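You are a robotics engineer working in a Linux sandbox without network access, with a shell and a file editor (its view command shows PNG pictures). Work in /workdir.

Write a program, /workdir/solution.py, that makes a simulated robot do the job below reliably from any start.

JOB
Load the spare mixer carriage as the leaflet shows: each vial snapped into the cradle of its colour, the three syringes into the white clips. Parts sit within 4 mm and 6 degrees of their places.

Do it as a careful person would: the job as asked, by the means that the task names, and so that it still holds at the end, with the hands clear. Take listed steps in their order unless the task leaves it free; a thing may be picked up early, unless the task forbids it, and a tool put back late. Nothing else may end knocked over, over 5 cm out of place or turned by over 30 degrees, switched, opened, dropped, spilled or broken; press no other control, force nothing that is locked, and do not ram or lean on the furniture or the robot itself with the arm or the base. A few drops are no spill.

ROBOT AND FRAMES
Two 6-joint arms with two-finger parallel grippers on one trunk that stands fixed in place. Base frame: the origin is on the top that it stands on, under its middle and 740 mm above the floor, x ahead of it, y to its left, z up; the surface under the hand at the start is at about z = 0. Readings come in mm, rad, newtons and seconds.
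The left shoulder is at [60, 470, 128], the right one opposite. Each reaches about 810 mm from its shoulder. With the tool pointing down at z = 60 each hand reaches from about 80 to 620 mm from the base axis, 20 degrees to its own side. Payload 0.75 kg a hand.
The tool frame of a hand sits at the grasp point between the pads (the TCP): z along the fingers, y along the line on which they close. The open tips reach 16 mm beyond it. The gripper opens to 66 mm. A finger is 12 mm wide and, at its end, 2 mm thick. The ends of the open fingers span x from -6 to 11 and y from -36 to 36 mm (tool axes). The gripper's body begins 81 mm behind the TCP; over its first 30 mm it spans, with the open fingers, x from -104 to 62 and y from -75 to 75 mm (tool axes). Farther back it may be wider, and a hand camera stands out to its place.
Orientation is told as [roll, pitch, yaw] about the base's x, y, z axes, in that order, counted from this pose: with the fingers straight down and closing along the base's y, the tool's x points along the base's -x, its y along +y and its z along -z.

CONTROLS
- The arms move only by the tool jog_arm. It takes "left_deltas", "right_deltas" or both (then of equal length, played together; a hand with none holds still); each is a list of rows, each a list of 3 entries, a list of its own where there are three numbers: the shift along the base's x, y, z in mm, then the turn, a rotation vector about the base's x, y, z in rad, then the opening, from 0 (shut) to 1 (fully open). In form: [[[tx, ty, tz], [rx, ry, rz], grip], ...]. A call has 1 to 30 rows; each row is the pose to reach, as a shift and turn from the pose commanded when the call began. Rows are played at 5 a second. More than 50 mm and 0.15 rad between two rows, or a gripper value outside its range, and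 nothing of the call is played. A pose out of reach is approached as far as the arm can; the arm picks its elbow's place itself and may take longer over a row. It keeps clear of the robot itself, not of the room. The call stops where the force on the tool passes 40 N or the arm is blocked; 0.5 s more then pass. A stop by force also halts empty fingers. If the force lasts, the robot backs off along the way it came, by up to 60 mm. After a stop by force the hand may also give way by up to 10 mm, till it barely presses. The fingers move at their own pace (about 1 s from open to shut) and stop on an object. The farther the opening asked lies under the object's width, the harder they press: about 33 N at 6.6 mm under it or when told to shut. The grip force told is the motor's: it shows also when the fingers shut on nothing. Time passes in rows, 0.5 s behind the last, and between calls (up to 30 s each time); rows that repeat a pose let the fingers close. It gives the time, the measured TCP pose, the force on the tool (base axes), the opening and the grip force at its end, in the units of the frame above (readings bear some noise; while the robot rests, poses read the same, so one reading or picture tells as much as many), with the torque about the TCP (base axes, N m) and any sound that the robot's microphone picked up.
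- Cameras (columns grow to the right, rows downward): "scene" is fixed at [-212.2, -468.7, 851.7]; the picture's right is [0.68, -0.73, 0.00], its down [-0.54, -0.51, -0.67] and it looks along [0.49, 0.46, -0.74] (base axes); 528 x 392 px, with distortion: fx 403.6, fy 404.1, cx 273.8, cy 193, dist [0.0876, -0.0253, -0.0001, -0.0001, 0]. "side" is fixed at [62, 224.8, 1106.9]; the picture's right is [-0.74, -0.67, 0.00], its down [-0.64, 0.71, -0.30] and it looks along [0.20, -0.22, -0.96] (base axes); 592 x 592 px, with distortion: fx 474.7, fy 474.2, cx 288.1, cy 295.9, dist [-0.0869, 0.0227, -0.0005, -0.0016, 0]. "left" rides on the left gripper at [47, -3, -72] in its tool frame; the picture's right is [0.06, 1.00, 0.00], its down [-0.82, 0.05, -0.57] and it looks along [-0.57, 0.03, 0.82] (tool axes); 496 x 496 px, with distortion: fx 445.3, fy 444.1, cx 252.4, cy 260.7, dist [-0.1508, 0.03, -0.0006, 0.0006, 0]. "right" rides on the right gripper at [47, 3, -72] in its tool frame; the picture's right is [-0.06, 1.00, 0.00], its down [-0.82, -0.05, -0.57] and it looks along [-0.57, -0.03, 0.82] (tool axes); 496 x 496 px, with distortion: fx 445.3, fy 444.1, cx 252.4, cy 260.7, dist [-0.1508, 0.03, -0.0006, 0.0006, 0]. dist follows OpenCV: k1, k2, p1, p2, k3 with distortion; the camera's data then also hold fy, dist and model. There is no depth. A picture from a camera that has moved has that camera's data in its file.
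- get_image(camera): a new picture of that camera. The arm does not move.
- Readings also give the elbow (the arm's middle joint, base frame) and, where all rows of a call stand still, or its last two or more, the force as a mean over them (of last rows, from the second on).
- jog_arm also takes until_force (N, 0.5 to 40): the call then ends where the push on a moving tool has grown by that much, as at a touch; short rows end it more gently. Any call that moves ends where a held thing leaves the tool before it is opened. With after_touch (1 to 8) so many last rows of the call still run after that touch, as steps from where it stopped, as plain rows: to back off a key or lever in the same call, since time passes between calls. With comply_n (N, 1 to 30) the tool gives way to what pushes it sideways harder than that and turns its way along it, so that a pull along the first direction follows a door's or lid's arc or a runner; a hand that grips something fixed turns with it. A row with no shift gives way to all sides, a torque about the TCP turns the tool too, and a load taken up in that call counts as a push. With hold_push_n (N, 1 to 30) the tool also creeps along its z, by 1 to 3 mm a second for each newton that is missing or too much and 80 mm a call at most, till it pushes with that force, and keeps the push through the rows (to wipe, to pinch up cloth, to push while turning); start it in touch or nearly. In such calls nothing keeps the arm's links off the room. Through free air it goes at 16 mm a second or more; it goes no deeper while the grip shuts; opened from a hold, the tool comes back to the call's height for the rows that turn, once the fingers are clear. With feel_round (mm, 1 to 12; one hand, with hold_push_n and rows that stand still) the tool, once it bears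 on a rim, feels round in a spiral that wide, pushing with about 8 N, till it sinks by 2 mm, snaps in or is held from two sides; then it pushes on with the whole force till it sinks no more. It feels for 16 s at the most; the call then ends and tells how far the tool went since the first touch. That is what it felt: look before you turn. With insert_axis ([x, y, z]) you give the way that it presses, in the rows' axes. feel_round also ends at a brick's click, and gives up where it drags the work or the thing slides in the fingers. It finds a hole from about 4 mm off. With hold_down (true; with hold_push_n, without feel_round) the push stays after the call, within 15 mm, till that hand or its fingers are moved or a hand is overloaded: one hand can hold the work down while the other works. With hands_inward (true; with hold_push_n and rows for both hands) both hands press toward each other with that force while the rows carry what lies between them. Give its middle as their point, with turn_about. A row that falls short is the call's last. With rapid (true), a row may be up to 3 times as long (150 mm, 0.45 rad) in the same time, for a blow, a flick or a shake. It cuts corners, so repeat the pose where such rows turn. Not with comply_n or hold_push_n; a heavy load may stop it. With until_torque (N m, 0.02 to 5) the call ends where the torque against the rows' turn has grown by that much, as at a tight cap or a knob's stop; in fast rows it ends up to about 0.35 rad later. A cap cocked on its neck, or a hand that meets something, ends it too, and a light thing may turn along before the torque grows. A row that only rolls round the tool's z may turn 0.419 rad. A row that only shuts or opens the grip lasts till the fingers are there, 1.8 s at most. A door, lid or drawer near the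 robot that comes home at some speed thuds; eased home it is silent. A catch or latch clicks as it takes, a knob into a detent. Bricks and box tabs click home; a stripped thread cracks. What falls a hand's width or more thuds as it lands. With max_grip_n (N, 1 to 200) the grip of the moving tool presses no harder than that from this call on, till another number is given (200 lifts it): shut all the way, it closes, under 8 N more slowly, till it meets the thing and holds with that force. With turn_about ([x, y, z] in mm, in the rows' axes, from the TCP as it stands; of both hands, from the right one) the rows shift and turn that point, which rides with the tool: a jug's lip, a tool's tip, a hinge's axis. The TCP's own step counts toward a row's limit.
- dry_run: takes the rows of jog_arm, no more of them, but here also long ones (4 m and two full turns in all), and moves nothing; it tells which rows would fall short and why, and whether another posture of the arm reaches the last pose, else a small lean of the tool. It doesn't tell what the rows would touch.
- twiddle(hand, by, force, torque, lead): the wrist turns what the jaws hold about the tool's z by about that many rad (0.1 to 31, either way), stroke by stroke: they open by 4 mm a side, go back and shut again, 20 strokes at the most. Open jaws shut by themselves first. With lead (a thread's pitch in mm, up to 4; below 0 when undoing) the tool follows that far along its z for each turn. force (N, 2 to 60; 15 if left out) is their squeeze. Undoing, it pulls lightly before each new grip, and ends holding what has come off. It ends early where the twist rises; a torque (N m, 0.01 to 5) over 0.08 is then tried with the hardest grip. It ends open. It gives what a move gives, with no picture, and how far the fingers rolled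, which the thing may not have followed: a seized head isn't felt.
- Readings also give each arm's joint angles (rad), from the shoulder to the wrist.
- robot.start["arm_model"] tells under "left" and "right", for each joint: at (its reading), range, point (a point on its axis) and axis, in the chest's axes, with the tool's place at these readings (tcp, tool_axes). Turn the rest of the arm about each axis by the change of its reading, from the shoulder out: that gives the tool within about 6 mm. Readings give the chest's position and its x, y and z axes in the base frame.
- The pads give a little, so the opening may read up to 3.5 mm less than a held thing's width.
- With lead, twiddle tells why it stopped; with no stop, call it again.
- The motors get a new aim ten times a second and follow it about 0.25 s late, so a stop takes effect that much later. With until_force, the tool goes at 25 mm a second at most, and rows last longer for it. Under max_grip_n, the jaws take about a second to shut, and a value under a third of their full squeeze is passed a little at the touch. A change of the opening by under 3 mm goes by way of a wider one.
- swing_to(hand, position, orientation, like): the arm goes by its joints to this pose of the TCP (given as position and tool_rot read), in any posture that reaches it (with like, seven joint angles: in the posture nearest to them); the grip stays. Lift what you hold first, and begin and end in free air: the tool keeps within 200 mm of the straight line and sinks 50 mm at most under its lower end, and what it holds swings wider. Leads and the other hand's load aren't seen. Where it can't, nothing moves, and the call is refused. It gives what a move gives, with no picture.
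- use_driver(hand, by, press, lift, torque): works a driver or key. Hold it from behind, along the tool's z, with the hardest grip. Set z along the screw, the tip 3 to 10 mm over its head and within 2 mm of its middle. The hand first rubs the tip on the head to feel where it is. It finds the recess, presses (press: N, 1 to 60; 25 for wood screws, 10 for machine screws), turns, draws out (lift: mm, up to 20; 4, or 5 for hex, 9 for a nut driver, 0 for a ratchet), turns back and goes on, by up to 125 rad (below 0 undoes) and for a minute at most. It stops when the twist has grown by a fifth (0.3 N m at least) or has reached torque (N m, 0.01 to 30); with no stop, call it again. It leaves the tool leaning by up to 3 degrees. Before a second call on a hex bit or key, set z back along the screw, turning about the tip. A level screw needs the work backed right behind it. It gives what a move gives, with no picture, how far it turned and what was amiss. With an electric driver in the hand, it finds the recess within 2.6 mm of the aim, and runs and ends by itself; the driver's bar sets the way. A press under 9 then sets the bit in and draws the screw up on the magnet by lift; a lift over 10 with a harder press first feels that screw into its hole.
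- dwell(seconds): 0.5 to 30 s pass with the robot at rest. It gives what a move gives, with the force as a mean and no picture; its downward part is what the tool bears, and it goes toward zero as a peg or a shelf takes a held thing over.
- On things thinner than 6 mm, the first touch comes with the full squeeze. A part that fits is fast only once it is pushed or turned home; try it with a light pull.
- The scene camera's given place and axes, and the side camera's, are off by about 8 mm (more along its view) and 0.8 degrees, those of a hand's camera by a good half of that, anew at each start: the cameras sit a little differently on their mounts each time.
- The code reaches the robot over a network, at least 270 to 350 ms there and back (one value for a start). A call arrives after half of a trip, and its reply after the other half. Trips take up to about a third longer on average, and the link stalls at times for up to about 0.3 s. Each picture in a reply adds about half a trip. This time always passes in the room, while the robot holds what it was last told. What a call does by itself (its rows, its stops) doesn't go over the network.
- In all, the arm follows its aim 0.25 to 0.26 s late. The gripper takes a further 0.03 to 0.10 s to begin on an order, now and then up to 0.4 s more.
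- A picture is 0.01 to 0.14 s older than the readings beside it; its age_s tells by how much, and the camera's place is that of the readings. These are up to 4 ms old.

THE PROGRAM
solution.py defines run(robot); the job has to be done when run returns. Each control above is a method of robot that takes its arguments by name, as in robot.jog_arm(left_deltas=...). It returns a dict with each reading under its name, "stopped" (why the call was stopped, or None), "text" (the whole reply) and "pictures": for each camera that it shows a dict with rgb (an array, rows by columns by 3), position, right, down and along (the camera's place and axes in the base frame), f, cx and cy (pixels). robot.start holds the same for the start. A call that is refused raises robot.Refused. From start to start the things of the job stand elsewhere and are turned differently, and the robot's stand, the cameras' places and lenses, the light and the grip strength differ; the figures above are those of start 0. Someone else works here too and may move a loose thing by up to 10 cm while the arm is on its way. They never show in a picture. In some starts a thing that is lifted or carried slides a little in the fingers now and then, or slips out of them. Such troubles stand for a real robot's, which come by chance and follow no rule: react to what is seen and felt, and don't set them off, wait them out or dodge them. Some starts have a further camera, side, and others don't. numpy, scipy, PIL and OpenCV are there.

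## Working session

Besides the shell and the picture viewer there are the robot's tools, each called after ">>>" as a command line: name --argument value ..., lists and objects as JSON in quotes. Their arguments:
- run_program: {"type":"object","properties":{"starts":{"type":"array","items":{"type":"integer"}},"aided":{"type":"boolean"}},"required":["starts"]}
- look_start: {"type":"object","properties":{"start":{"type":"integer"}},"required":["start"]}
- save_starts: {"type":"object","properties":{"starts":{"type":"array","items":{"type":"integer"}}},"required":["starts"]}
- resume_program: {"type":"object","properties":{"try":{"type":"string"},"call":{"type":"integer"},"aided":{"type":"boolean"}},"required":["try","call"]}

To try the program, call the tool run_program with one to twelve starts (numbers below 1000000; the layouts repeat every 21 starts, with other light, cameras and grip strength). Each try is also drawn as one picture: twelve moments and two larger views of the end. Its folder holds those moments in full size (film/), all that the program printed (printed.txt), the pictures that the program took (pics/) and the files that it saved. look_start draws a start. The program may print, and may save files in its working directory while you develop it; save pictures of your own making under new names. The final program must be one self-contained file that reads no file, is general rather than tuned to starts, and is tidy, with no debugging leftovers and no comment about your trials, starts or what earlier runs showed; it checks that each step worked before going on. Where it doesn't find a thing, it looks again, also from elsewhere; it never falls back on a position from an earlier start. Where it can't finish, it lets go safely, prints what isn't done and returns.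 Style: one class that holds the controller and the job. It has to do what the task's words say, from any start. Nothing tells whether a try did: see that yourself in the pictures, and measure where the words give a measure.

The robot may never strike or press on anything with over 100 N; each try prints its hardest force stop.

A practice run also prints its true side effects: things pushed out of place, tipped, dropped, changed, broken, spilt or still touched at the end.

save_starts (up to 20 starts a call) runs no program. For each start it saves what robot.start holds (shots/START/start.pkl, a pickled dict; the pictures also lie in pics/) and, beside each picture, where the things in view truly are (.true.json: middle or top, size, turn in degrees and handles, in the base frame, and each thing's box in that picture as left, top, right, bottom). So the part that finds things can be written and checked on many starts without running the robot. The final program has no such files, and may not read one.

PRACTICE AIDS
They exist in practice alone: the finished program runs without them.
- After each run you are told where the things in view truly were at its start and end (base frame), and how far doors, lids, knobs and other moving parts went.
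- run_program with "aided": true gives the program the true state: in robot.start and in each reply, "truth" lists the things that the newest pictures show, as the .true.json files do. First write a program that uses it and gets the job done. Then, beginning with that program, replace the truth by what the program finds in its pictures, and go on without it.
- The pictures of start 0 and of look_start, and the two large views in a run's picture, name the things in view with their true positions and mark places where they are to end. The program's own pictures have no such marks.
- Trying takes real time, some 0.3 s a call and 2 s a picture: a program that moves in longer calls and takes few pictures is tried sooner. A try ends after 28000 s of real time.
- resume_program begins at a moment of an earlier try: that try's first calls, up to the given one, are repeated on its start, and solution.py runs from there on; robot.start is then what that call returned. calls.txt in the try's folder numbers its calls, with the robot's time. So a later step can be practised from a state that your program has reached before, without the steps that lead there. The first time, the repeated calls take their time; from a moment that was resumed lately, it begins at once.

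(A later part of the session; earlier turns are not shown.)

View /workdir/v/a.png

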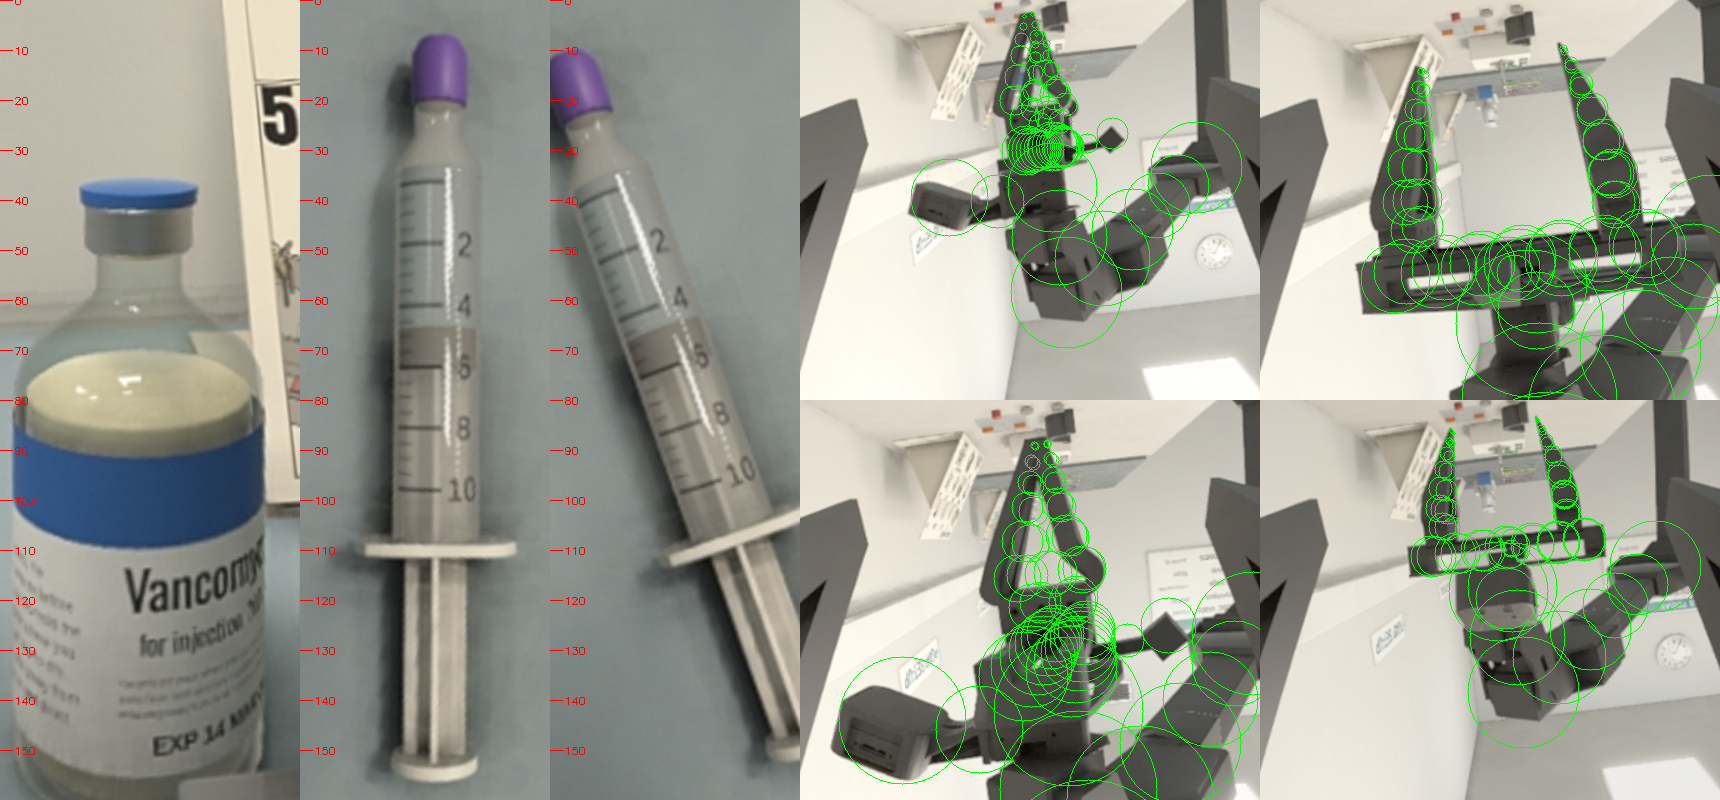

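```bash
cd /workdir; ls -la; cat vis.py
```

```text
total 38048
drwxr-xr-x  7 agent agent     4096 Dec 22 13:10 .
drwxr-xr-x 22 root  root      4096 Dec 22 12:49 ..
-rw-r--r--  1 agent agent     3984 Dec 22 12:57 ba0.py
-rw-r--r--  1 agent agent     3997 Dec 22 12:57 ba1.py
-rw-r--r--  1 agent agent     4305 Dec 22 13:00 ba2.py
-rw-r--r--  1 agent agent     2828 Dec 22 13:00 ba3.py
-rw-r--r--  1 agent agent     3128 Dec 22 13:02 ba4.py
-rw-r--r--  1 agent agent     3013 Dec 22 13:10 ba5.py
-rw-r--r--  1 agent agent     4135 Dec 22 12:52 base.py
-rw-r--r--  1 agent agent      768 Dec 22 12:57 camlib.py
-rw-r--r--  1 agent agent  1467735 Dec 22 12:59 fits0.pkl
-rw-r--r--  1 agent agent   831527 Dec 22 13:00 fits1.pkl
-rw-r--r--  1 agent agent      574 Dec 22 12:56 lm.py
-rw-r--r--  1 agent agent      414 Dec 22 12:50 mont.py
drwxr-xr-x  2 agent agent     4096 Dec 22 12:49 pics
drwxr-xr-x  7 agent agent     4096 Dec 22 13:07 runs
drwxr-xr-x 22 agent agent     4096 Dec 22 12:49 shots
-rw-r--r--  1 agent agent     5177 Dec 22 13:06 solution.py
drwxr-xr-x  3 agent agent     4096 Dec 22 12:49 start0
-rw-r--r--  1 agent agent 36524713 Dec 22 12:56 survey0.pkl
-rw-r--r--  1 agent agent     1208 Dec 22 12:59 t1.py
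-rw-r--r--  1 agent agent     2019 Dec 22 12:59 t2.py
-rw-r--r--  1 agent agent     1275 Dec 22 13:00 t3.py
-rw-r--r--  1 agent agent      779 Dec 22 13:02 t4.py
-rw-r--r--  1 agent agent      778 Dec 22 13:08 t5.py
-rw-r--r--  1 agent agent      813 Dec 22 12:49 tr.py
drwxr-xr-x  2 agent agent     4096 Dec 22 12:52 v
-rw-r--r--  1 agent agent    11174 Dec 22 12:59 vis.py
import numpy as np, cv2
from types import SimpleNamespace as Bag
from scipy.spatial.transform import Rotation

COLOURS = ("green", "yellow", "red", "blue")
HUES = {"green": (135, 35), "yellow": (45, 15), "red": (0, 17), "blue": (217, 18), "purple": (270, 24)}
CRADLE_Y = {c: -77.0 * i for i, c in enumerate(COLOURS)}
CLIP_Y = (-297.0, -347.0, -397.0)
PLATE_Z = 53.0

def rot(v):
    return cv2.Rodrigues(np.asarray(v, float))[0]

def rotvec(R):
    return Rotation.from_matrix(R).as_rotvec()

def frame(p=(0, 0, 0), R=None):
    T = np.eye(4)
    T[:3, 3] = p
    if R is not None:
        T[:3, :3] = R
    return T

def inv(T):
    return frame(-T[:3, :3].T @ T[:3, 3], T[:3, :3].T)

def apply(T, X):
    return np.asarray(X, float) @ T[:3, :3].T + T[:3, 3]

def step(v):
    return frame(v[:3], rot(v[3:]))

def unstep(T):
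    return np.r_[T[:3, 3], rotvec(T[:3, :3])]

def unit(v):
    v = np.asarray(v, float)
    return v / (np.linalg.norm(v, axis=-1, keepdims=True) + 1e-12)

def project(view, X):
    z = np.maximum(X[..., 2], 1.0)
    x, y = X[..., 0] / z, X[..., 1] / z
    r = np.minimum(x * x + y * y, 1.2)
    k1, k2, p1, p2, k3 = view.dist
    g = 1 + r * (k1 + r * (k2 + r * k3))
    return np.stack([x * g + 2 * p1 * x * y + p2 * (r + 2 * x * x), y * g + p1 * (r + 2 * y * y) + 2 * p2 * x * y], -1) * view.f + view.c

def rays(view, uv):
    K = np.array([[view.f[0], 0, view.c[0]], [0, view.f[1], view.c[1]], [0, 0, 1]])
    n = cv2.undistortPoints(np.asarray(uv, float).reshape(-1, 1, 2), K, view.dist).reshape(-1, 2)
    return np.c_[n, np.ones(len(n))]

def sample(image, uv):
    uv = np.asarray(uv, np.float32)
    flat = uv.reshape(len(uv), -1, 2)
    out = cv2.remap(image, flat, None, cv2.INTER_LINEAR, borderMode=cv2.BORDER_REPLICATE)
    return out.reshape(uv.shape[:-1] + image.shape[2:])

def make_view(pic, gain=(1, 1, 1)):
    rgb = cv2.GaussianBlur(np.asarray(pic["rgb"], np.float32), (0, 0), 0.7) * np.float32(gain)
    hue, sat, val = cv2.split(cv2.cvtColor(rgb, cv2.COLOR_RGB2HSV))
    paint = {}
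    for name, (mid, half) in HUES.items():
        off = np.abs((hue - mid + 180) % 360 - 180)
        low = {"yellow": .5, "blue": .42, "red": .42, "green": .3, "purple": .28}[name]
        paint[name] = np.clip((half - off) / 5 + .5, 0, 1) * np.clip((sat - low) / .12 + .5, 0, 1) * np.clip((sat * val - 10) / 8, 0, 1)
    return Bag(rgb=rgb, paint=paint, f=np.array([pic["f"], pic.get("fy", pic["f"])]), c=np.array([pic["cx"], pic["cy"]]),
               dist=np.array(pic.get("dist", np.zeros(5)), float), size=np.array(rgb.shape[1::-1]), free=np.ones(rgb.shape[:2], np.float32))

def carriage_model():
    lines, boxes, spots = [], [], []
    def loop(points, colour="", closed=True):
        points = np.array(points, float)
        for a, b in zip(points, np.roll(points, -1, 0) if closed else points[1:]):
            lines.append((a, b, colour))
    def rect(x0, x1, y0, y1, z, colour=""):
        loop([(x0, y0, z), (x1, y0, z), (x1, y1, z), (x0, y1, z)], colour)
    loop([(20, -268, 53), (20, -422.4, 53), (-95.4, -422.4, 53), (-95.4, 50.8, 53), (20, 50.8, 53)], closed=False)
    boxes.append((15.6, -266, 53, 19.7, 35, 82))
    boxes.append((-79.7, -267, 53, -77.5, 36, 64.4))
    for y0, y1 in ((12.4, 36), (-64.6, -12.4), (-141.6, -89.4), (-218.6, -166.4), (-267, -243.4)):
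        boxes.append((-79.7, y0, 53, -77.5, y1, 86))
    for colour, y in CRADLE_Y.items():
        rect(-95.4, -81.4, y - 22, y + 22, 53.1, colour)
        loop([(15.6, y - 22, 60), (15.6, y + 22, 60), (15.6, y + 22, 82), (19.7, y + 22, 82), (19.7, y - 22, 82), (15.6, y - 22, 82)], colour)
        loop([(19.7, y + 22, 82), (19.7, y + 22, 60), (19.7, y - 22, 60), (19.7, y - 22, 82)], colour, False)
        loop([(15.6, y + 22, 82), (15.6, y - 22, 82)], colour, False)
        spots += [((x, y + d, z), colour) for x, z in ((-91, 53), (-86, 53), (17.6, 82)) for d in (-16, -6, 6, 16)]
        for s in (-1, 1):
            loop([(-54, y + s * 12.4, 53), (-14.6, y + s * 12.4, 53), (-14.6, y + s * 22.7, 60), (-54, y + s * 22.7, 60)])
    for y in CLIP_Y:
        rect(-69.7, -56, y - 6, y + 6, 64.4)
        boxes.append((-69.7, y - 6, 53, -56, y + 6, 64.4))
        for s in (-1, 1):
            loop([(-68.7, y + s * 7, 78), (-68.7, y + s * 14.1, 86.2), (-56.7, y + s * 14.1, 86.2), (-56.7, y + s * 7, 78)], closed=False)
            boxes.append((-68.7, y + s * 10 - 2, 53, -56.7, y + s * 10 + 2, 82))
        for x0, x1 in ((-10.5, -5.6), (1, 5.9)):
            boxes.append((x0, y - 15, 53, x1, y + 15, 65))
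            for s in (-1, 1):
                boxes.append((x0, y + s * 12.2 - 2.8, 53, x1, y + s * 12.2 + 2.8, 76))
                loop([(x0, y + s * 11.5, 76), (x0, y + s * 15, 76), (x1, y + s * 15, 76), (x1, y + s * 11.5, 76)], closed=False)
            for x in (x0, x1):
                loop([(x, y - 8.9, 65), (x, y + 8.9, 65)], closed=False)
    P, D, C, I = [], [], [], []
    for k, (a, b, colour) in enumerate(lines):
        length = np.linalg.norm(b - a)
        n = max(1, int(length / (2.5 if length < 60 else 5)))
        P += [a + (b - a) * (i + 1) / (n + 1) for i in range(n)]
        D += [(b - a) / length] * n
        C += [colour] * n
        I += [k] * n
    return Bag(points=np.array(P), along=np.array(D), colour=np.array(C), boxes=np.array(boxes, float), line=np.array(I), lines=lines,
               spots=np.array([s[0] for s in spots], float), spot_colour=np.array([s[1] for s in spots]))

def behind_boxes(eye, points, boxes):
    d = eye - points
    d = np.where(np.abs(d) < 1e-6, 1e-6, d)[:, None]
    a, b = (boxes[:, :3] + .3 - points[:, None]) / d, (boxes[:, 3:] - .3 - points[:, None]) / d
    return (np.maximum(np.minimum(a, b).max(2), 0) < np.maximum(a, b).min(2)).any(1)

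CARRIAGE = carriage_model()

def carriage_edges(eye):
    keep = ~behind_boxes(eye, CARRIAGE.points, CARRIAGE.boxes)
    return CARRIAGE.points[keep], CARRIAGE.along[keep], CARRIAGE.colour[keep]

def visible_edges(view, T, edges):
    P, D, C = edges(inv(T)[:3, 3])
    X = apply(T, P)
    uv = project(view, X)
    t = project(view, apply(T, P + .5 * D)) - uv
    keep = (X[:, 2] > 20) & (uv > 4).all(1) & (uv < view.size - 5).all(1)
    keep &= np.linalg.norm(t, axis=1) * X[:, 2] > .12 * view.f[0]
    if keep.any():
        keep[keep] = sample(view.free, uv[keep]) > .99
    t = unit(t[keep])
    return P[keep], C[keep], uv[keep], np.c_[-t[:, 1], t[:, 0]]

def edge_offsets(view, uv, normal, colour, reach):
    s = np.arange(-reach - 3, reach + 3.01, .5)
    line = uv[:, None] + s[:, None] * normal[:, None]
    side = np.c_[normal[:, 1], -normal[:, 0]][:, None]
    profile = sum(sample(view.rgb, line + k * side) for k in (-1.2, 0, 1.2)) / 3
    slope = np.linalg.norm(profile[:, 2:] - profile[:, :-2], axis=2) / (profile[:, 1:-1].mean(2) + 60) * 100
    before, here, after = slope[:, 3:-5], slope[:, 4:-4], slope[:, 5:-3]
    s = s[5:-5]
    merit = ((here >= before) & (here > after)) * np.clip((here - 1.5) / (here + 4), 0, 1)
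    for name in set(colour) - {""}:
        rows = colour == name
        paint = sample(view.paint[name], line[rows])
        merit[rows] *= 1.6 * np.abs(paint[:, 10:] - paint[:, :-10])
    best = (merit * np.exp(-.5 * (s / (.7 * reach)) ** 2)).argmax(1)
    i = np.arange(len(uv))
    a, b, c = before[i, best], here[i, best], after[i, best]
    return s[best] + .5 * np.clip(.5 * (a - c) / np.minimum(a - 2 * b + c, -1e-6), -.5, .5), merit[i, best]

def edge_jacobian(view, T, P, normal):
    uv = project(view, apply(T, P))
    g = np.stack([((project(view, apply(T, P + .01 * e)) - uv) * normal).sum(1) / .01 for e in np.eye(3)], 1)
    return np.c_[g, np.cross(P, g)]

def refine(view, T, edges, prior, cov, reaches=(7, 5, 4, 3, 2, 2)):
    info = np.linalg.inv(cov)
    for reach in reaches:
        P, C, uv, normal = visible_edges(view, T, edges)
        if len(P) < 12:
            return None
        offset, merit = edge_offsets(view, uv, normal, C, reach)
        J = edge_jacobian(view, T, P, normal)
        away = unstep(inv(prior) @ T)
        d = np.zeros(6)
        for scale in (1.0, .6, .4):
            w = merit / (1 + ((offset - J @ d) / (scale * reach)) ** 2) ** 2
            H = J.T @ (J * w[:, None])
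            d = np.linalg.solve(H + info, J.T @ (w * offset) - info @ away)
        T = T @ step(d)
    left = offset - J @ d
    support = (merit * np.exp(-.5 * (left / .7) ** 2)).sum()
    away = unstep(inv(prior) @ T)
    return Bag(T=T, H=H, g=J.T @ (w * left), support=support, share=support / len(P), count=len(P), surprise=away @ info @ away, P=P, left=left, merit=merit, normal=normal, J=J)

def shift_scores(view, uv, normal, colour, radius):
    if not hasattr(view, "ridges"):
        view.ridges = {}
    pad = radius // 2 + 1
    bins = np.round(np.arctan2(normal[:, 1], normal[:, 0]) / np.pi * 8).astype(int) % 8
    total = np.zeros((2 * pad + 1,) * 2, np.float32)
    for (u, v), b, name in zip(np.round(uv / 2 - .25).astype(int) + 100, bins, colour):
        if name not in view.ridges:
            view.ridges[name] = ridge_maps(view, name)
        patch = view.ridges[name][b][v - pad:v + pad + 1, u - pad:u + pad + 1]
        if patch.shape == total.shape:
            total += patch
    return total

def ridge_maps(view, name):
    grey = np.log(view.rgb.mean(2) + 60) * 173 if not name else cv2.GaussianBlur(view.paint[name], (0, 0), .8) * 40
    gx, gy = cv2.Sobel(grey, cv2.CV_32F, 1, 0) / 8, cv2.Sobel(grey, cv2.CV_32F, 0, 1) / 8
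    size, angle = np.hypot(gx, gy), np.arctan2(gy, gx)
    size = np.clip((size - 1.5) / (size + 4), 0, 1) * (size > .7 * cv2.dilate(size, np.ones((3, 3)))) * view.free * (2 if name else 1)
    maps = []
    for b in range(8):
        m = cv2.dilate(size * np.cos(angle - b * np.pi / 8) ** 8, np.ones((3, 3)))
        m = cv2.GaussianBlur(cv2.resize(m, None, fx=.5, fy=.5, interpolation=cv2.INTER_AREA), (0, 0), 1.0)
        maps.append(np.pad(m, 100))
    return maps

def locate(view, prior, cov, edges, radius, roll=0.0, tries=3):
    P, C, uv, normal = visible_edges(view, prior, edges)
    if len(P) < 12:
        return None
    axis = unit(apply(prior, P.mean(0)))
    middle = project(view, axis * 100)
    spread = np.linalg.norm(uv - middle, axis=1).mean()
    n = int(np.ceil(roll * spread / 3))
    found = []
    for angle in np.linspace(-roll, roll, 2 * n + 1):
        T = frame(R=rot(axis * angle)) @ prior
        P, C, uv, normal = visible_edges(view, T, edges)
        score = shift_scores(view, uv, normal, C, radius)
        for v, u in np.argwhere((score == cv2.dilate(score, np.ones((5, 5)))) & (score > .7 * score.max())):
            found.append((score[v, u], 2.0 * (np.array([u, v]) - len(score) // 2), T))
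    starts, shifts = [prior], []
    for _, shift, T in sorted(found, key=lambda f: -f[0]):
        if len(shifts) < tries and all(np.linalg.norm(shift - s) > 5 for s in shifts):
            shifts.append(shift)
            starts.append(frame(R=rot(np.cross(axis, unit(rays(view, middle + shift)[0])))) @ T)
    fits = [f for f in (refine(view, T, edges, prior, cov) for T in starts) if f]
    return max(fits, key=lambda f: f.support - f.surprise, default=None)
```

```bash
cd /workdir; cat base.py; cat solution.py; cat tr.py; cat lm.py; cat camlib.py; cat t2.py
```

```text
import numpy as np, pickle, time
from scipy.spatial.transform import Rotation as Rot
R0=np.diag([-1.,1,-1])
def rpy(r,p,y): return Rot.from_euler('xyz',[r,p,y],degrees=True).as_matrix()@R0
class B:
    def __init__(s,robot):
        s.r=robot; s.last=dict(robot.start); s.log=[('start',None,s.plain(robot.start))]
        s.cmd={h:s.pose(h) for h in('left','right')}; s.grip={'left':1.,'right':1.}
    def plain(s,o):
        d={k:v for k,v in o.items() if k!='pictures'}
        d['pictures']={c:dict(p) for c,p in (o.get('pictures') or {}).items()}
        return d
    def pose(s,h):
        return np.array(s.last[h+'_position'],float),Rot.from_euler('xyz',s.last[h+'_tool_rot']).as_matrix()@R0
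    def call(s,name,**k):
        o=getattr(s.r,name)(**k); s.last.update(o); s.log.append((name,k,s.plain(o))); return o
    def move(s,h,p,R,grip=None,step=35,rs=.12,hold=2,**k):
        p0,Rc=s.cmd[h]; d=np.array(p,float)-p0; w=Rot.from_matrix(R@Rc.T).as_rotvec()
        if grip is not None: s.grip[h]=grip
        n=max(1,int(np.ceil(max(np.linalg.norm(d)/step,np.linalg.norm(w)/rs))))
        if n+hold>30:
            s.move(h,p0+d/2,Rot.from_rotvec(w/2).as_matrix()@Rc,step=step,rs=rs,hold=0,**k)
            return s.move(h,p,R,step=step,rs=rs,hold=hold,**k)
        rows=[[(d*min(i,n)/n).tolist(),(w*min(i,n)/n).tolist(),s.grip[h]] for i in range(1,n+1+hold)]
        o=s.call('jog_arm',**{h+'_deltas':rows},**k); s.cmd[h]=(np.array(p,float),R)
        pm,Rm=s.pose(h)
        print(len(s.log)-1,h,np.round(p),'err',np.round(pm-p,1),np.round(np.degrees(Rot.from_matrix(Rm@R.T).as_rotvec()),1),'F',o.get(h+'_wrist_force'),'gap',o.get(h+'_finger_gap'),'q',o.get(h+'_joint angles'),o['stopped'])
        return o
    def pic(s,c): return s.call('get_image',camera=c)
    def save(s): pickle.dump(s.log,open('log.pkl','wb'))
def Rx(a): c,s=np.cos(a),np.sin(a); return np.array([[1,0,0],[0,c,-s],[0,s,c]])
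def Ry(a): c,s=np.cos(a),np.sin(a); return np.array([[c,0,s],[0,1,0],[-s,0,c]])
def Rz(a): c,s=np.cos(a),np.sin(a); return np.array([[c,-s,0],[s,c,0],[0,0,1]])
SH={'left':np.array([60,470,128.]),'right':np.array([60,-470,128.])}; SG={'left':-1,'right':1}
LO=np.array([-3.05,-1.81,.035,-3.05,-1.83,-3.05]); HI=np.array([3.05,1.22,3.1,3.05,2.2,3.05])
def q6(q): return np.array([q[0],q[1],q[3],q[4],q[5],q[6]])
def q7(q): return [float(v) for v in (q[0],q[1],0,q[2],q[3],q[4],q[5])]
def fk(h,q):
    s=SG[h]; A=Rz(s*q[0])@Ry(q[1]); e=SH[h]+A@[59.55,0,300]; A=A@Ry(q[2]); w=e+A@[0,0,300]
    R=A@Rz(s*q[3])@Ry(q[4])@Rz(s*q[5]); return w+R@[0,0,199.8],R
def ik(h,p,R,flip=1):
    s=SG[h]; w=np.array(p)-R[:,2]*199.8-SH[h]; az=np.arctan2(w[1],w[0]); r=np.hypot(*w[:2]); d=np.linalg.norm(w); L=np.hypot(59.55,300)
    if d>L+298: return None
    a=np.arctan2(r,w[2]); u=a-np.arccos((L*L+d*d-9e4)/(2*L*d)); f=a+np.arccos((9e4+d*d-L*L)/(600*d)); q2=u-np.arctan2(59.55,300)
    M=(Rz(az)@Ry(f)).T@R; b=flip*np.arccos(np.clip(M[2,2],-1,1))
    q=np.array([s*az,q2,f-q2,s*np.arctan2(flip*M[1,2],flip*M[0,2]),b,s*np.arctan2(flip*M[2,1],-flip*M[2,0])])
    return q if (q>LO+.03).all() and (q<HI-.03).all() else None
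CAMR=np.array([[0,1,0],[-.82,0,-.57],[-.57,0,.82]]).T; CAMR/=np.linalg.norm(CAMR,axis=0); CAMP=np.array([47,0,-72.])
def view(t,dist,az,el):
    R=Rz(np.radians(az))@Ry(np.radians(el-55.2))@R0
    return np.array(t,float)-dist*(R@CAMR[:,2])-R@CAMP,R
def jmove(b,h,p,R,hold=2):
    qa=ik(h,*b.cmd[h]); qb=ik(h,p,R)
    if qb is None or qb[4]<.25: print('skip',h,np.round(p),qb); return False
    n=1
    while True:
        P=[fk(h,qa+(qb-qa)*i/n) for i in range(n+1)]
        if all(np.linalg.norm(u[0]-v[0])<40 and Rot.from_matrix(u[1]@v[1].T).magnitude()<.12 for u,v in zip(P,P[1:])) and abs(qb-qa).max()/n<.15: break
        n+=1
    P=P[1:]+[P[-1]]*hold
    while P:
        p0,Rc=b.cmd[h]; c=P[:24]; P=P[24:]
        o=b.call('jog_arm',**{h+'_deltas':[[(u-p0).tolist(),Rot.from_matrix(V@Rc.T).as_rotvec().tolist(),b.grip[h]] for u,V in c]}); b.cmd[h]=c[-1]
    pm,Rm=b.pose(h); print(len(b.log)-1,h,np.round(p),'err',np.round(pm-p,1),np.round(np.degrees(q6(o[h+'_joint angles'])-qb),1),o['stopped'])
    return True
import numpy as np, pickle, time
from scipy.spatial.transform import Rotation as Rot
R0=np.diag([-1.,1,-1])
def rpy(r,p,y): return Rot.from_euler('xyz',[r,p,y],degrees=True).as_matrix()@R0
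class B:
    def __init__(s,robot):
        s.r=robot; s.last=dict(robot.start); s.log=[('start',None,s.plain(robot.start))]
        s.cmd={h:s.pose(h) for h in('left','right')}; s.grip={'left':1.,'right':1.}
    def plain(s,o):
        d={k:v for k,v in o.items() if k!='pictures'}
        d['pictures']={c:dict(p) for c,p in (o.get('pictures') or {}).items()}
        return d
    def pose(s,h):
        return np.array(s.last[h+'_position'],float),Rot.from_euler('xyz',s.last[h+'_tool_rot']).as_matrix()@R0
    def call(s,name,**k):
        o=getattr(s.r,name)(**k); s.last.update(o); s.log.append((name,k,s.plain(o))); return o
    def move(s,h,p,R,grip=None,step=35,rs=.12,hold=2,**k):
        p0,Rc=s.cmd[h]; d=np.array(p,float)-p0; w=Rot.from_matrix(R@Rc.T).as_rotvec()
        if grip is not None: s.grip[h]=grip
        n=max(1,int(np.ceil(max(np.linalg.norm(d)/step,np.linalg.norm(w)/rs))))
        if n+hold>30:
            s.move(h,p0+d/2,Rot.from_rotvec(w/2).as_matrix()@Rc,step=step,rs=rs,hold=0,**k)
            return s.move(h,p,R,step=step,rs=rs,hold=hold,**k)
        rows=[[(d*min(i,n)/n).tolist(),(w*min(i,n)/n).tolist(),s.grip[h]] for i in range(1,n+1+hold)]
        o=s.call('jog_arm',**{h+'_deltas':rows},**k); s.cmd[h]=(np.array(p,float),R)
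        pm,Rm=s.pose(h)
        print(len(s.log)-1,h,np.round(p),'err',np.round(pm-p,1),np.round(np.degrees(Rot.from_matrix(Rm@R.T).as_rotvec()),1),'F',o.get(h+'_wrist_force'),'gap',o.get(h+'_finger_gap'),'q',o.get(h+'_joint angles'),o['stopped'])
        return o
    def pic(s,c): return s.call('get_image',camera=c)
    def save(s): pickle.dump(s.log,open('log.pkl','wb'))
def Rx(a): c,s=np.cos(a),np.sin(a); return np.array([[1,0,0],[0,c,-s],[0,s,c]])
def Ry(a): c,s=np.cos(a),np.sin(a); return np.array([[c,0,s],[0,1,0],[-s,0,c]])
def Rz(a): c,s=np.cos(a),np.sin(a); return np.array([[c,-s,0],[s,c,0],[0,0,1]])
SH={'left':np.array([60,470,128.]),'right':np.array([60,-470,128.])}; SG={'left':-1,'right':1}
LO=np.array([-3.05,-1.81,.035,-3.05,-1.83,-3.05]); HI=np.array([3.05,1.22,3.1,3.05,2.2,3.05])
def q6(q): return np.array([q[0],q[1],q[3],q[4],q[5],q[6]])
def q7(q): return [float(v) for v in (q[0],q[1],0,q[2],q[3],q[4],q[5])]
def fk(h,q):
    s=SG[h]; A=Rz(s*q[0])@Ry(q[1]); e=SH[h]+A@[59.55,0,300]; A=A@Ry(q[2]); w=e+A@[0,0,300]
    R=A@Rz(s*q[3])@Ry(q[4])@Rz(s*q[5]); return w+R@[0,0,199.8],R
def ik(h,p,R,flip=1):
    s=SG[h]; w=np.array(p)-R[:,2]*199.8-SH[h]; az=np.arctan2(w[1],w[0]); r=np.hypot(*w[:2]); d=np.linalg.norm(w); L=np.hypot(59.55,300)
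    if d>L+298: return None
    a=np.arctan2(r,w[2]); u=a-np.arccos((L*L+d*d-9e4)/(2*L*d)); f=a+np.arccos((9e4+d*d-L*L)/(600*d)); q2=u-np.arctan2(59.55,300)
    M=(Rz(az)@Ry(f)).T@R; b=flip*np.arccos(np.clip(M[2,2],-1,1))
    q=np.array([s*az,q2,f-q2,s*np.arctan2(flip*M[1,2],flip*M[0,2]),b,s*np.arctan2(flip*M[2,1],-flip*M[2,0])])
    return q if (q>LO+.03).all() and (q<HI-.03).all() else None
CAMR=np.array([[0,1,0],[-.82,0,-.57],[-.57,0,.82]]).T; CAMR/=np.linalg.norm(CAMR,axis=0); CAMP=np.array([47,0,-72.])
def view(t,dist,az,el):
    R=Rz(np.radians(az))@Ry(np.radians(el-55.2))@R0
    return np.array(t,float)-dist*(R@CAMR[:,2])-R@CAMP,R
def jmove(b,h,p,R,hold=2):
    qa=ik(h,*b.cmd[h]); qb=ik(h,p,R)
    if qb is None or qb[4]<.25: print('skip',h,np.round(p),qb); return False
    n=1
    while True:
        P=[fk(h,qa+(qb-qa)*i/n) for i in range(n+1)]
        if all(np.linalg.norm(u[0]-v[0])<40 and Rot.from_matrix(u[1]@v[1].T).magnitude()<.12 for u,v in zip(P,P[1:])) and abs(qb-qa).max()/n<.15: break
        n+=1
    P=P[1:]+[P[-1]]*hold
    while P:
        p0,Rc=b.cmd[h]; c=P[:24]; P=P[24:]
        o=b.call('jog_arm',**{h+'_deltas':[[(u-p0).tolist(),Rot.from_matrix(V@Rc.T).as_rotvec().tolist(),b.grip[h]] for u,V in c]}); b.cmd[h]=c[-1]
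    pm,Rm=b.pose(h); print(len(b.log)-1,h,np.round(p),'err',np.round(pm-p,1),np.round(np.degrees(q6(o[h+'_joint angles'])-qb),1),o['stopped'])
    return True
def run(robot):
    b=B(robot); rng=np.random.default_rng(1); D=[]; Q={}
    for h,p,r in(('left',[420,330,250.],[0,-20,0]),('right',[400,-330,250.],[0,0,150])):
        R=rpy(*r); Q[h]=ik(h,p,R)
        b.call('swing_to',hand=h,position=p,orientation=np.radians(r).tolist(),like=q7(Q[h])); b.cmd[h]=(np.array(p),R)
    Q0=dict(Q)
    for i in range(90):
        k={}; mode=0 if i<45 else 1+(i-45)//15
        wig=[[0,0],[1.2,-1,.8,-.6,.4,-.2,0],[2,-1.8,1.6,-1.4,1.2,-1,.8,-.6,.4,-.2,0],[1,1,-.8,-.8,.6,.6,-.4,-.4,.2,.2,0]][mode]
        for h in Q:
            Q[h]=Q[h]+np.radians(rng.normal(size=6)*rng.choice([.4,.8,1.3]))-.05*(Q[h]-Q0[h])
            p0,Rc=b.cmd[h]; P=[fk(h,Q[h]+np.radians(w)*np.array([1,1,-1,1,1,1])) for w in wig]
            k[h+'_deltas']=[[(u-p0).tolist(),Rot.from_matrix(V@Rc.T).as_rotvec().tolist(),1] for u,V in P]; b.cmd[h]=P[-1]
        o=b.call('jog_arm',**k)
        D.append((mode,{h:(Q[h],ik(h,*b.pose(h)),o[h+'_wrist_force'],o[h+'_ft_torque']) for h in Q}))
        pickle.dump(D,open('steps.pkl','wb'))
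import json,glob,pickle
for s in range(21):
    try: st=pickle.load(open(f'shots/{s}/start.pkl','rb'))
    except Exception: continue
    d={}
    for f in glob.glob(f'shots/{s}/pics/*.true.json'):
        for t in json.load(open(f))['things']:
            d[(t['name'],tuple(t.get('centre',[]) ))]=t
    print('==',s,list(st['pictures']),st['left_position'],st['right_position'],st['chest position'], [ (p['position'].tolist(),p['rgb'].shape[:2],p['f']) for c,p in st['pictures'].items()], st['arm_model']['left']['point'][0])
    for k,t in sorted(d.items()):
        if 'moves' in t:
            continue
        print('  ',k,t.get('size'),t.get('yaw'),t.get('tilt'))
    print('   ',[(k[0].replace('cradle ','').replace('carriage ','').replace(' clip',''),k[1]) for k,t in sorted(d.items()) if 'moves' in t])
import pickle,cv2,numpy as np,sys
L=pickle.load(open(sys.argv[1],'rb')); n=int(sys.argv[2]); sc=float(sys.argv[3]); ids=list(map(int,sys.argv[4:])) or [i for i,l in enumerate(L) if l[0]=='get_image']
ims=[]
for i in ids:
    im=list(L[i][2]['pictures'].values())[0]['rgb'][:,:,::-1]
    im=cv2.resize(im,(int(496*sc),)*2,interpolation=cv2.INTER_AREA if sc<1 else cv2.INTER_CUBIC)
    cv2.putText(im,str(i),(5,20),0,0.7,(0,0,255),2); ims.append(im)
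while len(ims)%n: ims.append(ims[0]*0)
cv2.imwrite('v/a.png',np.vstack([np.hstack(ims[i:i+n]) for i in range(0,len(ims),n)]))
import numpy as np, cv2, pickle
from scipy.spatial.transform import Rotation as Rot
def camof(p):
    R=np.array([p['right'],p['down'],p['along']]).T; U,_,V=np.linalg.svd(R); return np.array(p['position'],float),U@V
def proj(p,t,R,X):
    c=(np.atleast_2d(X)-t)@R; x=c[:,0]/c[:,2]; y=c[:,1]/c[:,2]; r=x*x+y*y; k1,k2,p1,p2,k3=p['dist']; g=1+r*(k1+r*(k2+r*k3))
    return np.c_[p['f']*(x*g+2*p1*x*y+p2*(r+2*x*x))+p['cx'],p['fy']*(y*g+p1*(r+2*y*y)+2*p2*x*y)+p['cy']]
def ray(p,R,uv):
    K=np.array([[p['f'],0,p['cx']],[0,p['fy'],p['cy']],[0,0,1]]); n=cv2.undistortPointsIter(np.array(uv,float).reshape(-1,1,2),K,np.array(p['dist']),None,None,(3,30,1e-9)).reshape(-1,2)
    return np.c_[n,np.ones(len(n))]@R.T
def picof(L,i): return list(L[i][2]['pictures'].values())[0]
from vis import *
from base import *
from camlib import camof,picof
from scipy.optimize import least_squares
L=pickle.load(open('survey0.pkl','rb')); F=pickle.load(open('fits0.pkl','rb'))
def chain(h,q):
    s=SG[h]; A=Rz(s*q[0]); ax=[s*A[:,2],A[:,1],A[:,1]]; A=A@Ry(q[1]); e=SH[h]+A@[59.55,0,300]; A=A@Ry(q[2]); w=e+A@[0,0,300]; ax.append(s*A[:,2]); A=A@Rz(s*q[3]); ax.append(A[:,1]); R=A@Ry(q[4])@Rz(s*q[5]); ax.append(s*R[:,2])
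    return np.array(ax),np.array([SH[h],SH[h],e,w,w,w]),R
def tau(h,q):
    ax,pt,R=chain(h,q); e,w=pt[2],pt[3]
    ms=[(.8,SH[h]+.68*(e-SH[h]),1),(.8,e+.4*(w-e),2),(.4,e+.85*(w-e),3),(.75,w+R@[-10,0,80],5)]
    return np.array([sum(ax[j]@np.cross(c-pt[j],[0,0,-9.81e-3*m]) for m,c,k in ms if k>=j) for j in range(6)])
np.set_printoptions(suppress=True,linewidth=200,precision=2)
if __name__=='__main__':
  for h in('left','right'):
    D=[]
    for i,(hh,f) in F.items():
        if hh!=h or f.share<.4 or i>85: continue
        o=L[i-1][2]; q=q6(o[h+'_joint angles']); Tr=frame(o[h+'_position'],Rot.from_euler('xyz',o[h+'_tool_rot']).as_matrix()@R0)
        M=inv(Tr)@frame(*camof(picof(L,i)))
        D.append((i,q,M,f,Tr))
    print([unstep(inv(frame(*fk(h,d[1])))@d[4])*[1,1,1,57,57,57] for d in D[:4]]); print(np.mean([d[2] for d in D],0).round(4).tolist())
    for mode in (0,1):
        def err(v):
            E=[]
            for i,q,M,f,Tr in D:
                T=frame(*fk(h,q+np.radians(v[:6]+mode*v[12:18]*tau(h,q))))@M@step(v[6:12]*[1,1,1,.01745,.01745,.01745])
                Tm=frame([316,183,0])@inv(f.T)
                E.append((unstep(inv(f.T)@inv(T)@frame([316,183,0])),np.r_[apply(Tm,[0,0,86])-apply(T,[0,0,86]),np.degrees(rotvec(Tm[:3,:3]@T[:3,:3].T))]))
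            return E
        def res(v): return np.r_[np.concatenate([e[1]/[1,1,1,.3,.3,.3] for e in err(v)]),v[6:12]/[3,3,4,.4,.4,.4],v[12:]/[1,1,1,3,3,3],v[:6]/5]
        s=least_squares(res,np.zeros(18)); print(h,mode,s.x,round(s.cost,1))
    for d,e in zip(D,err(s.x)): print(d[0],e[1],tau(h,d[1]),d[1])
```

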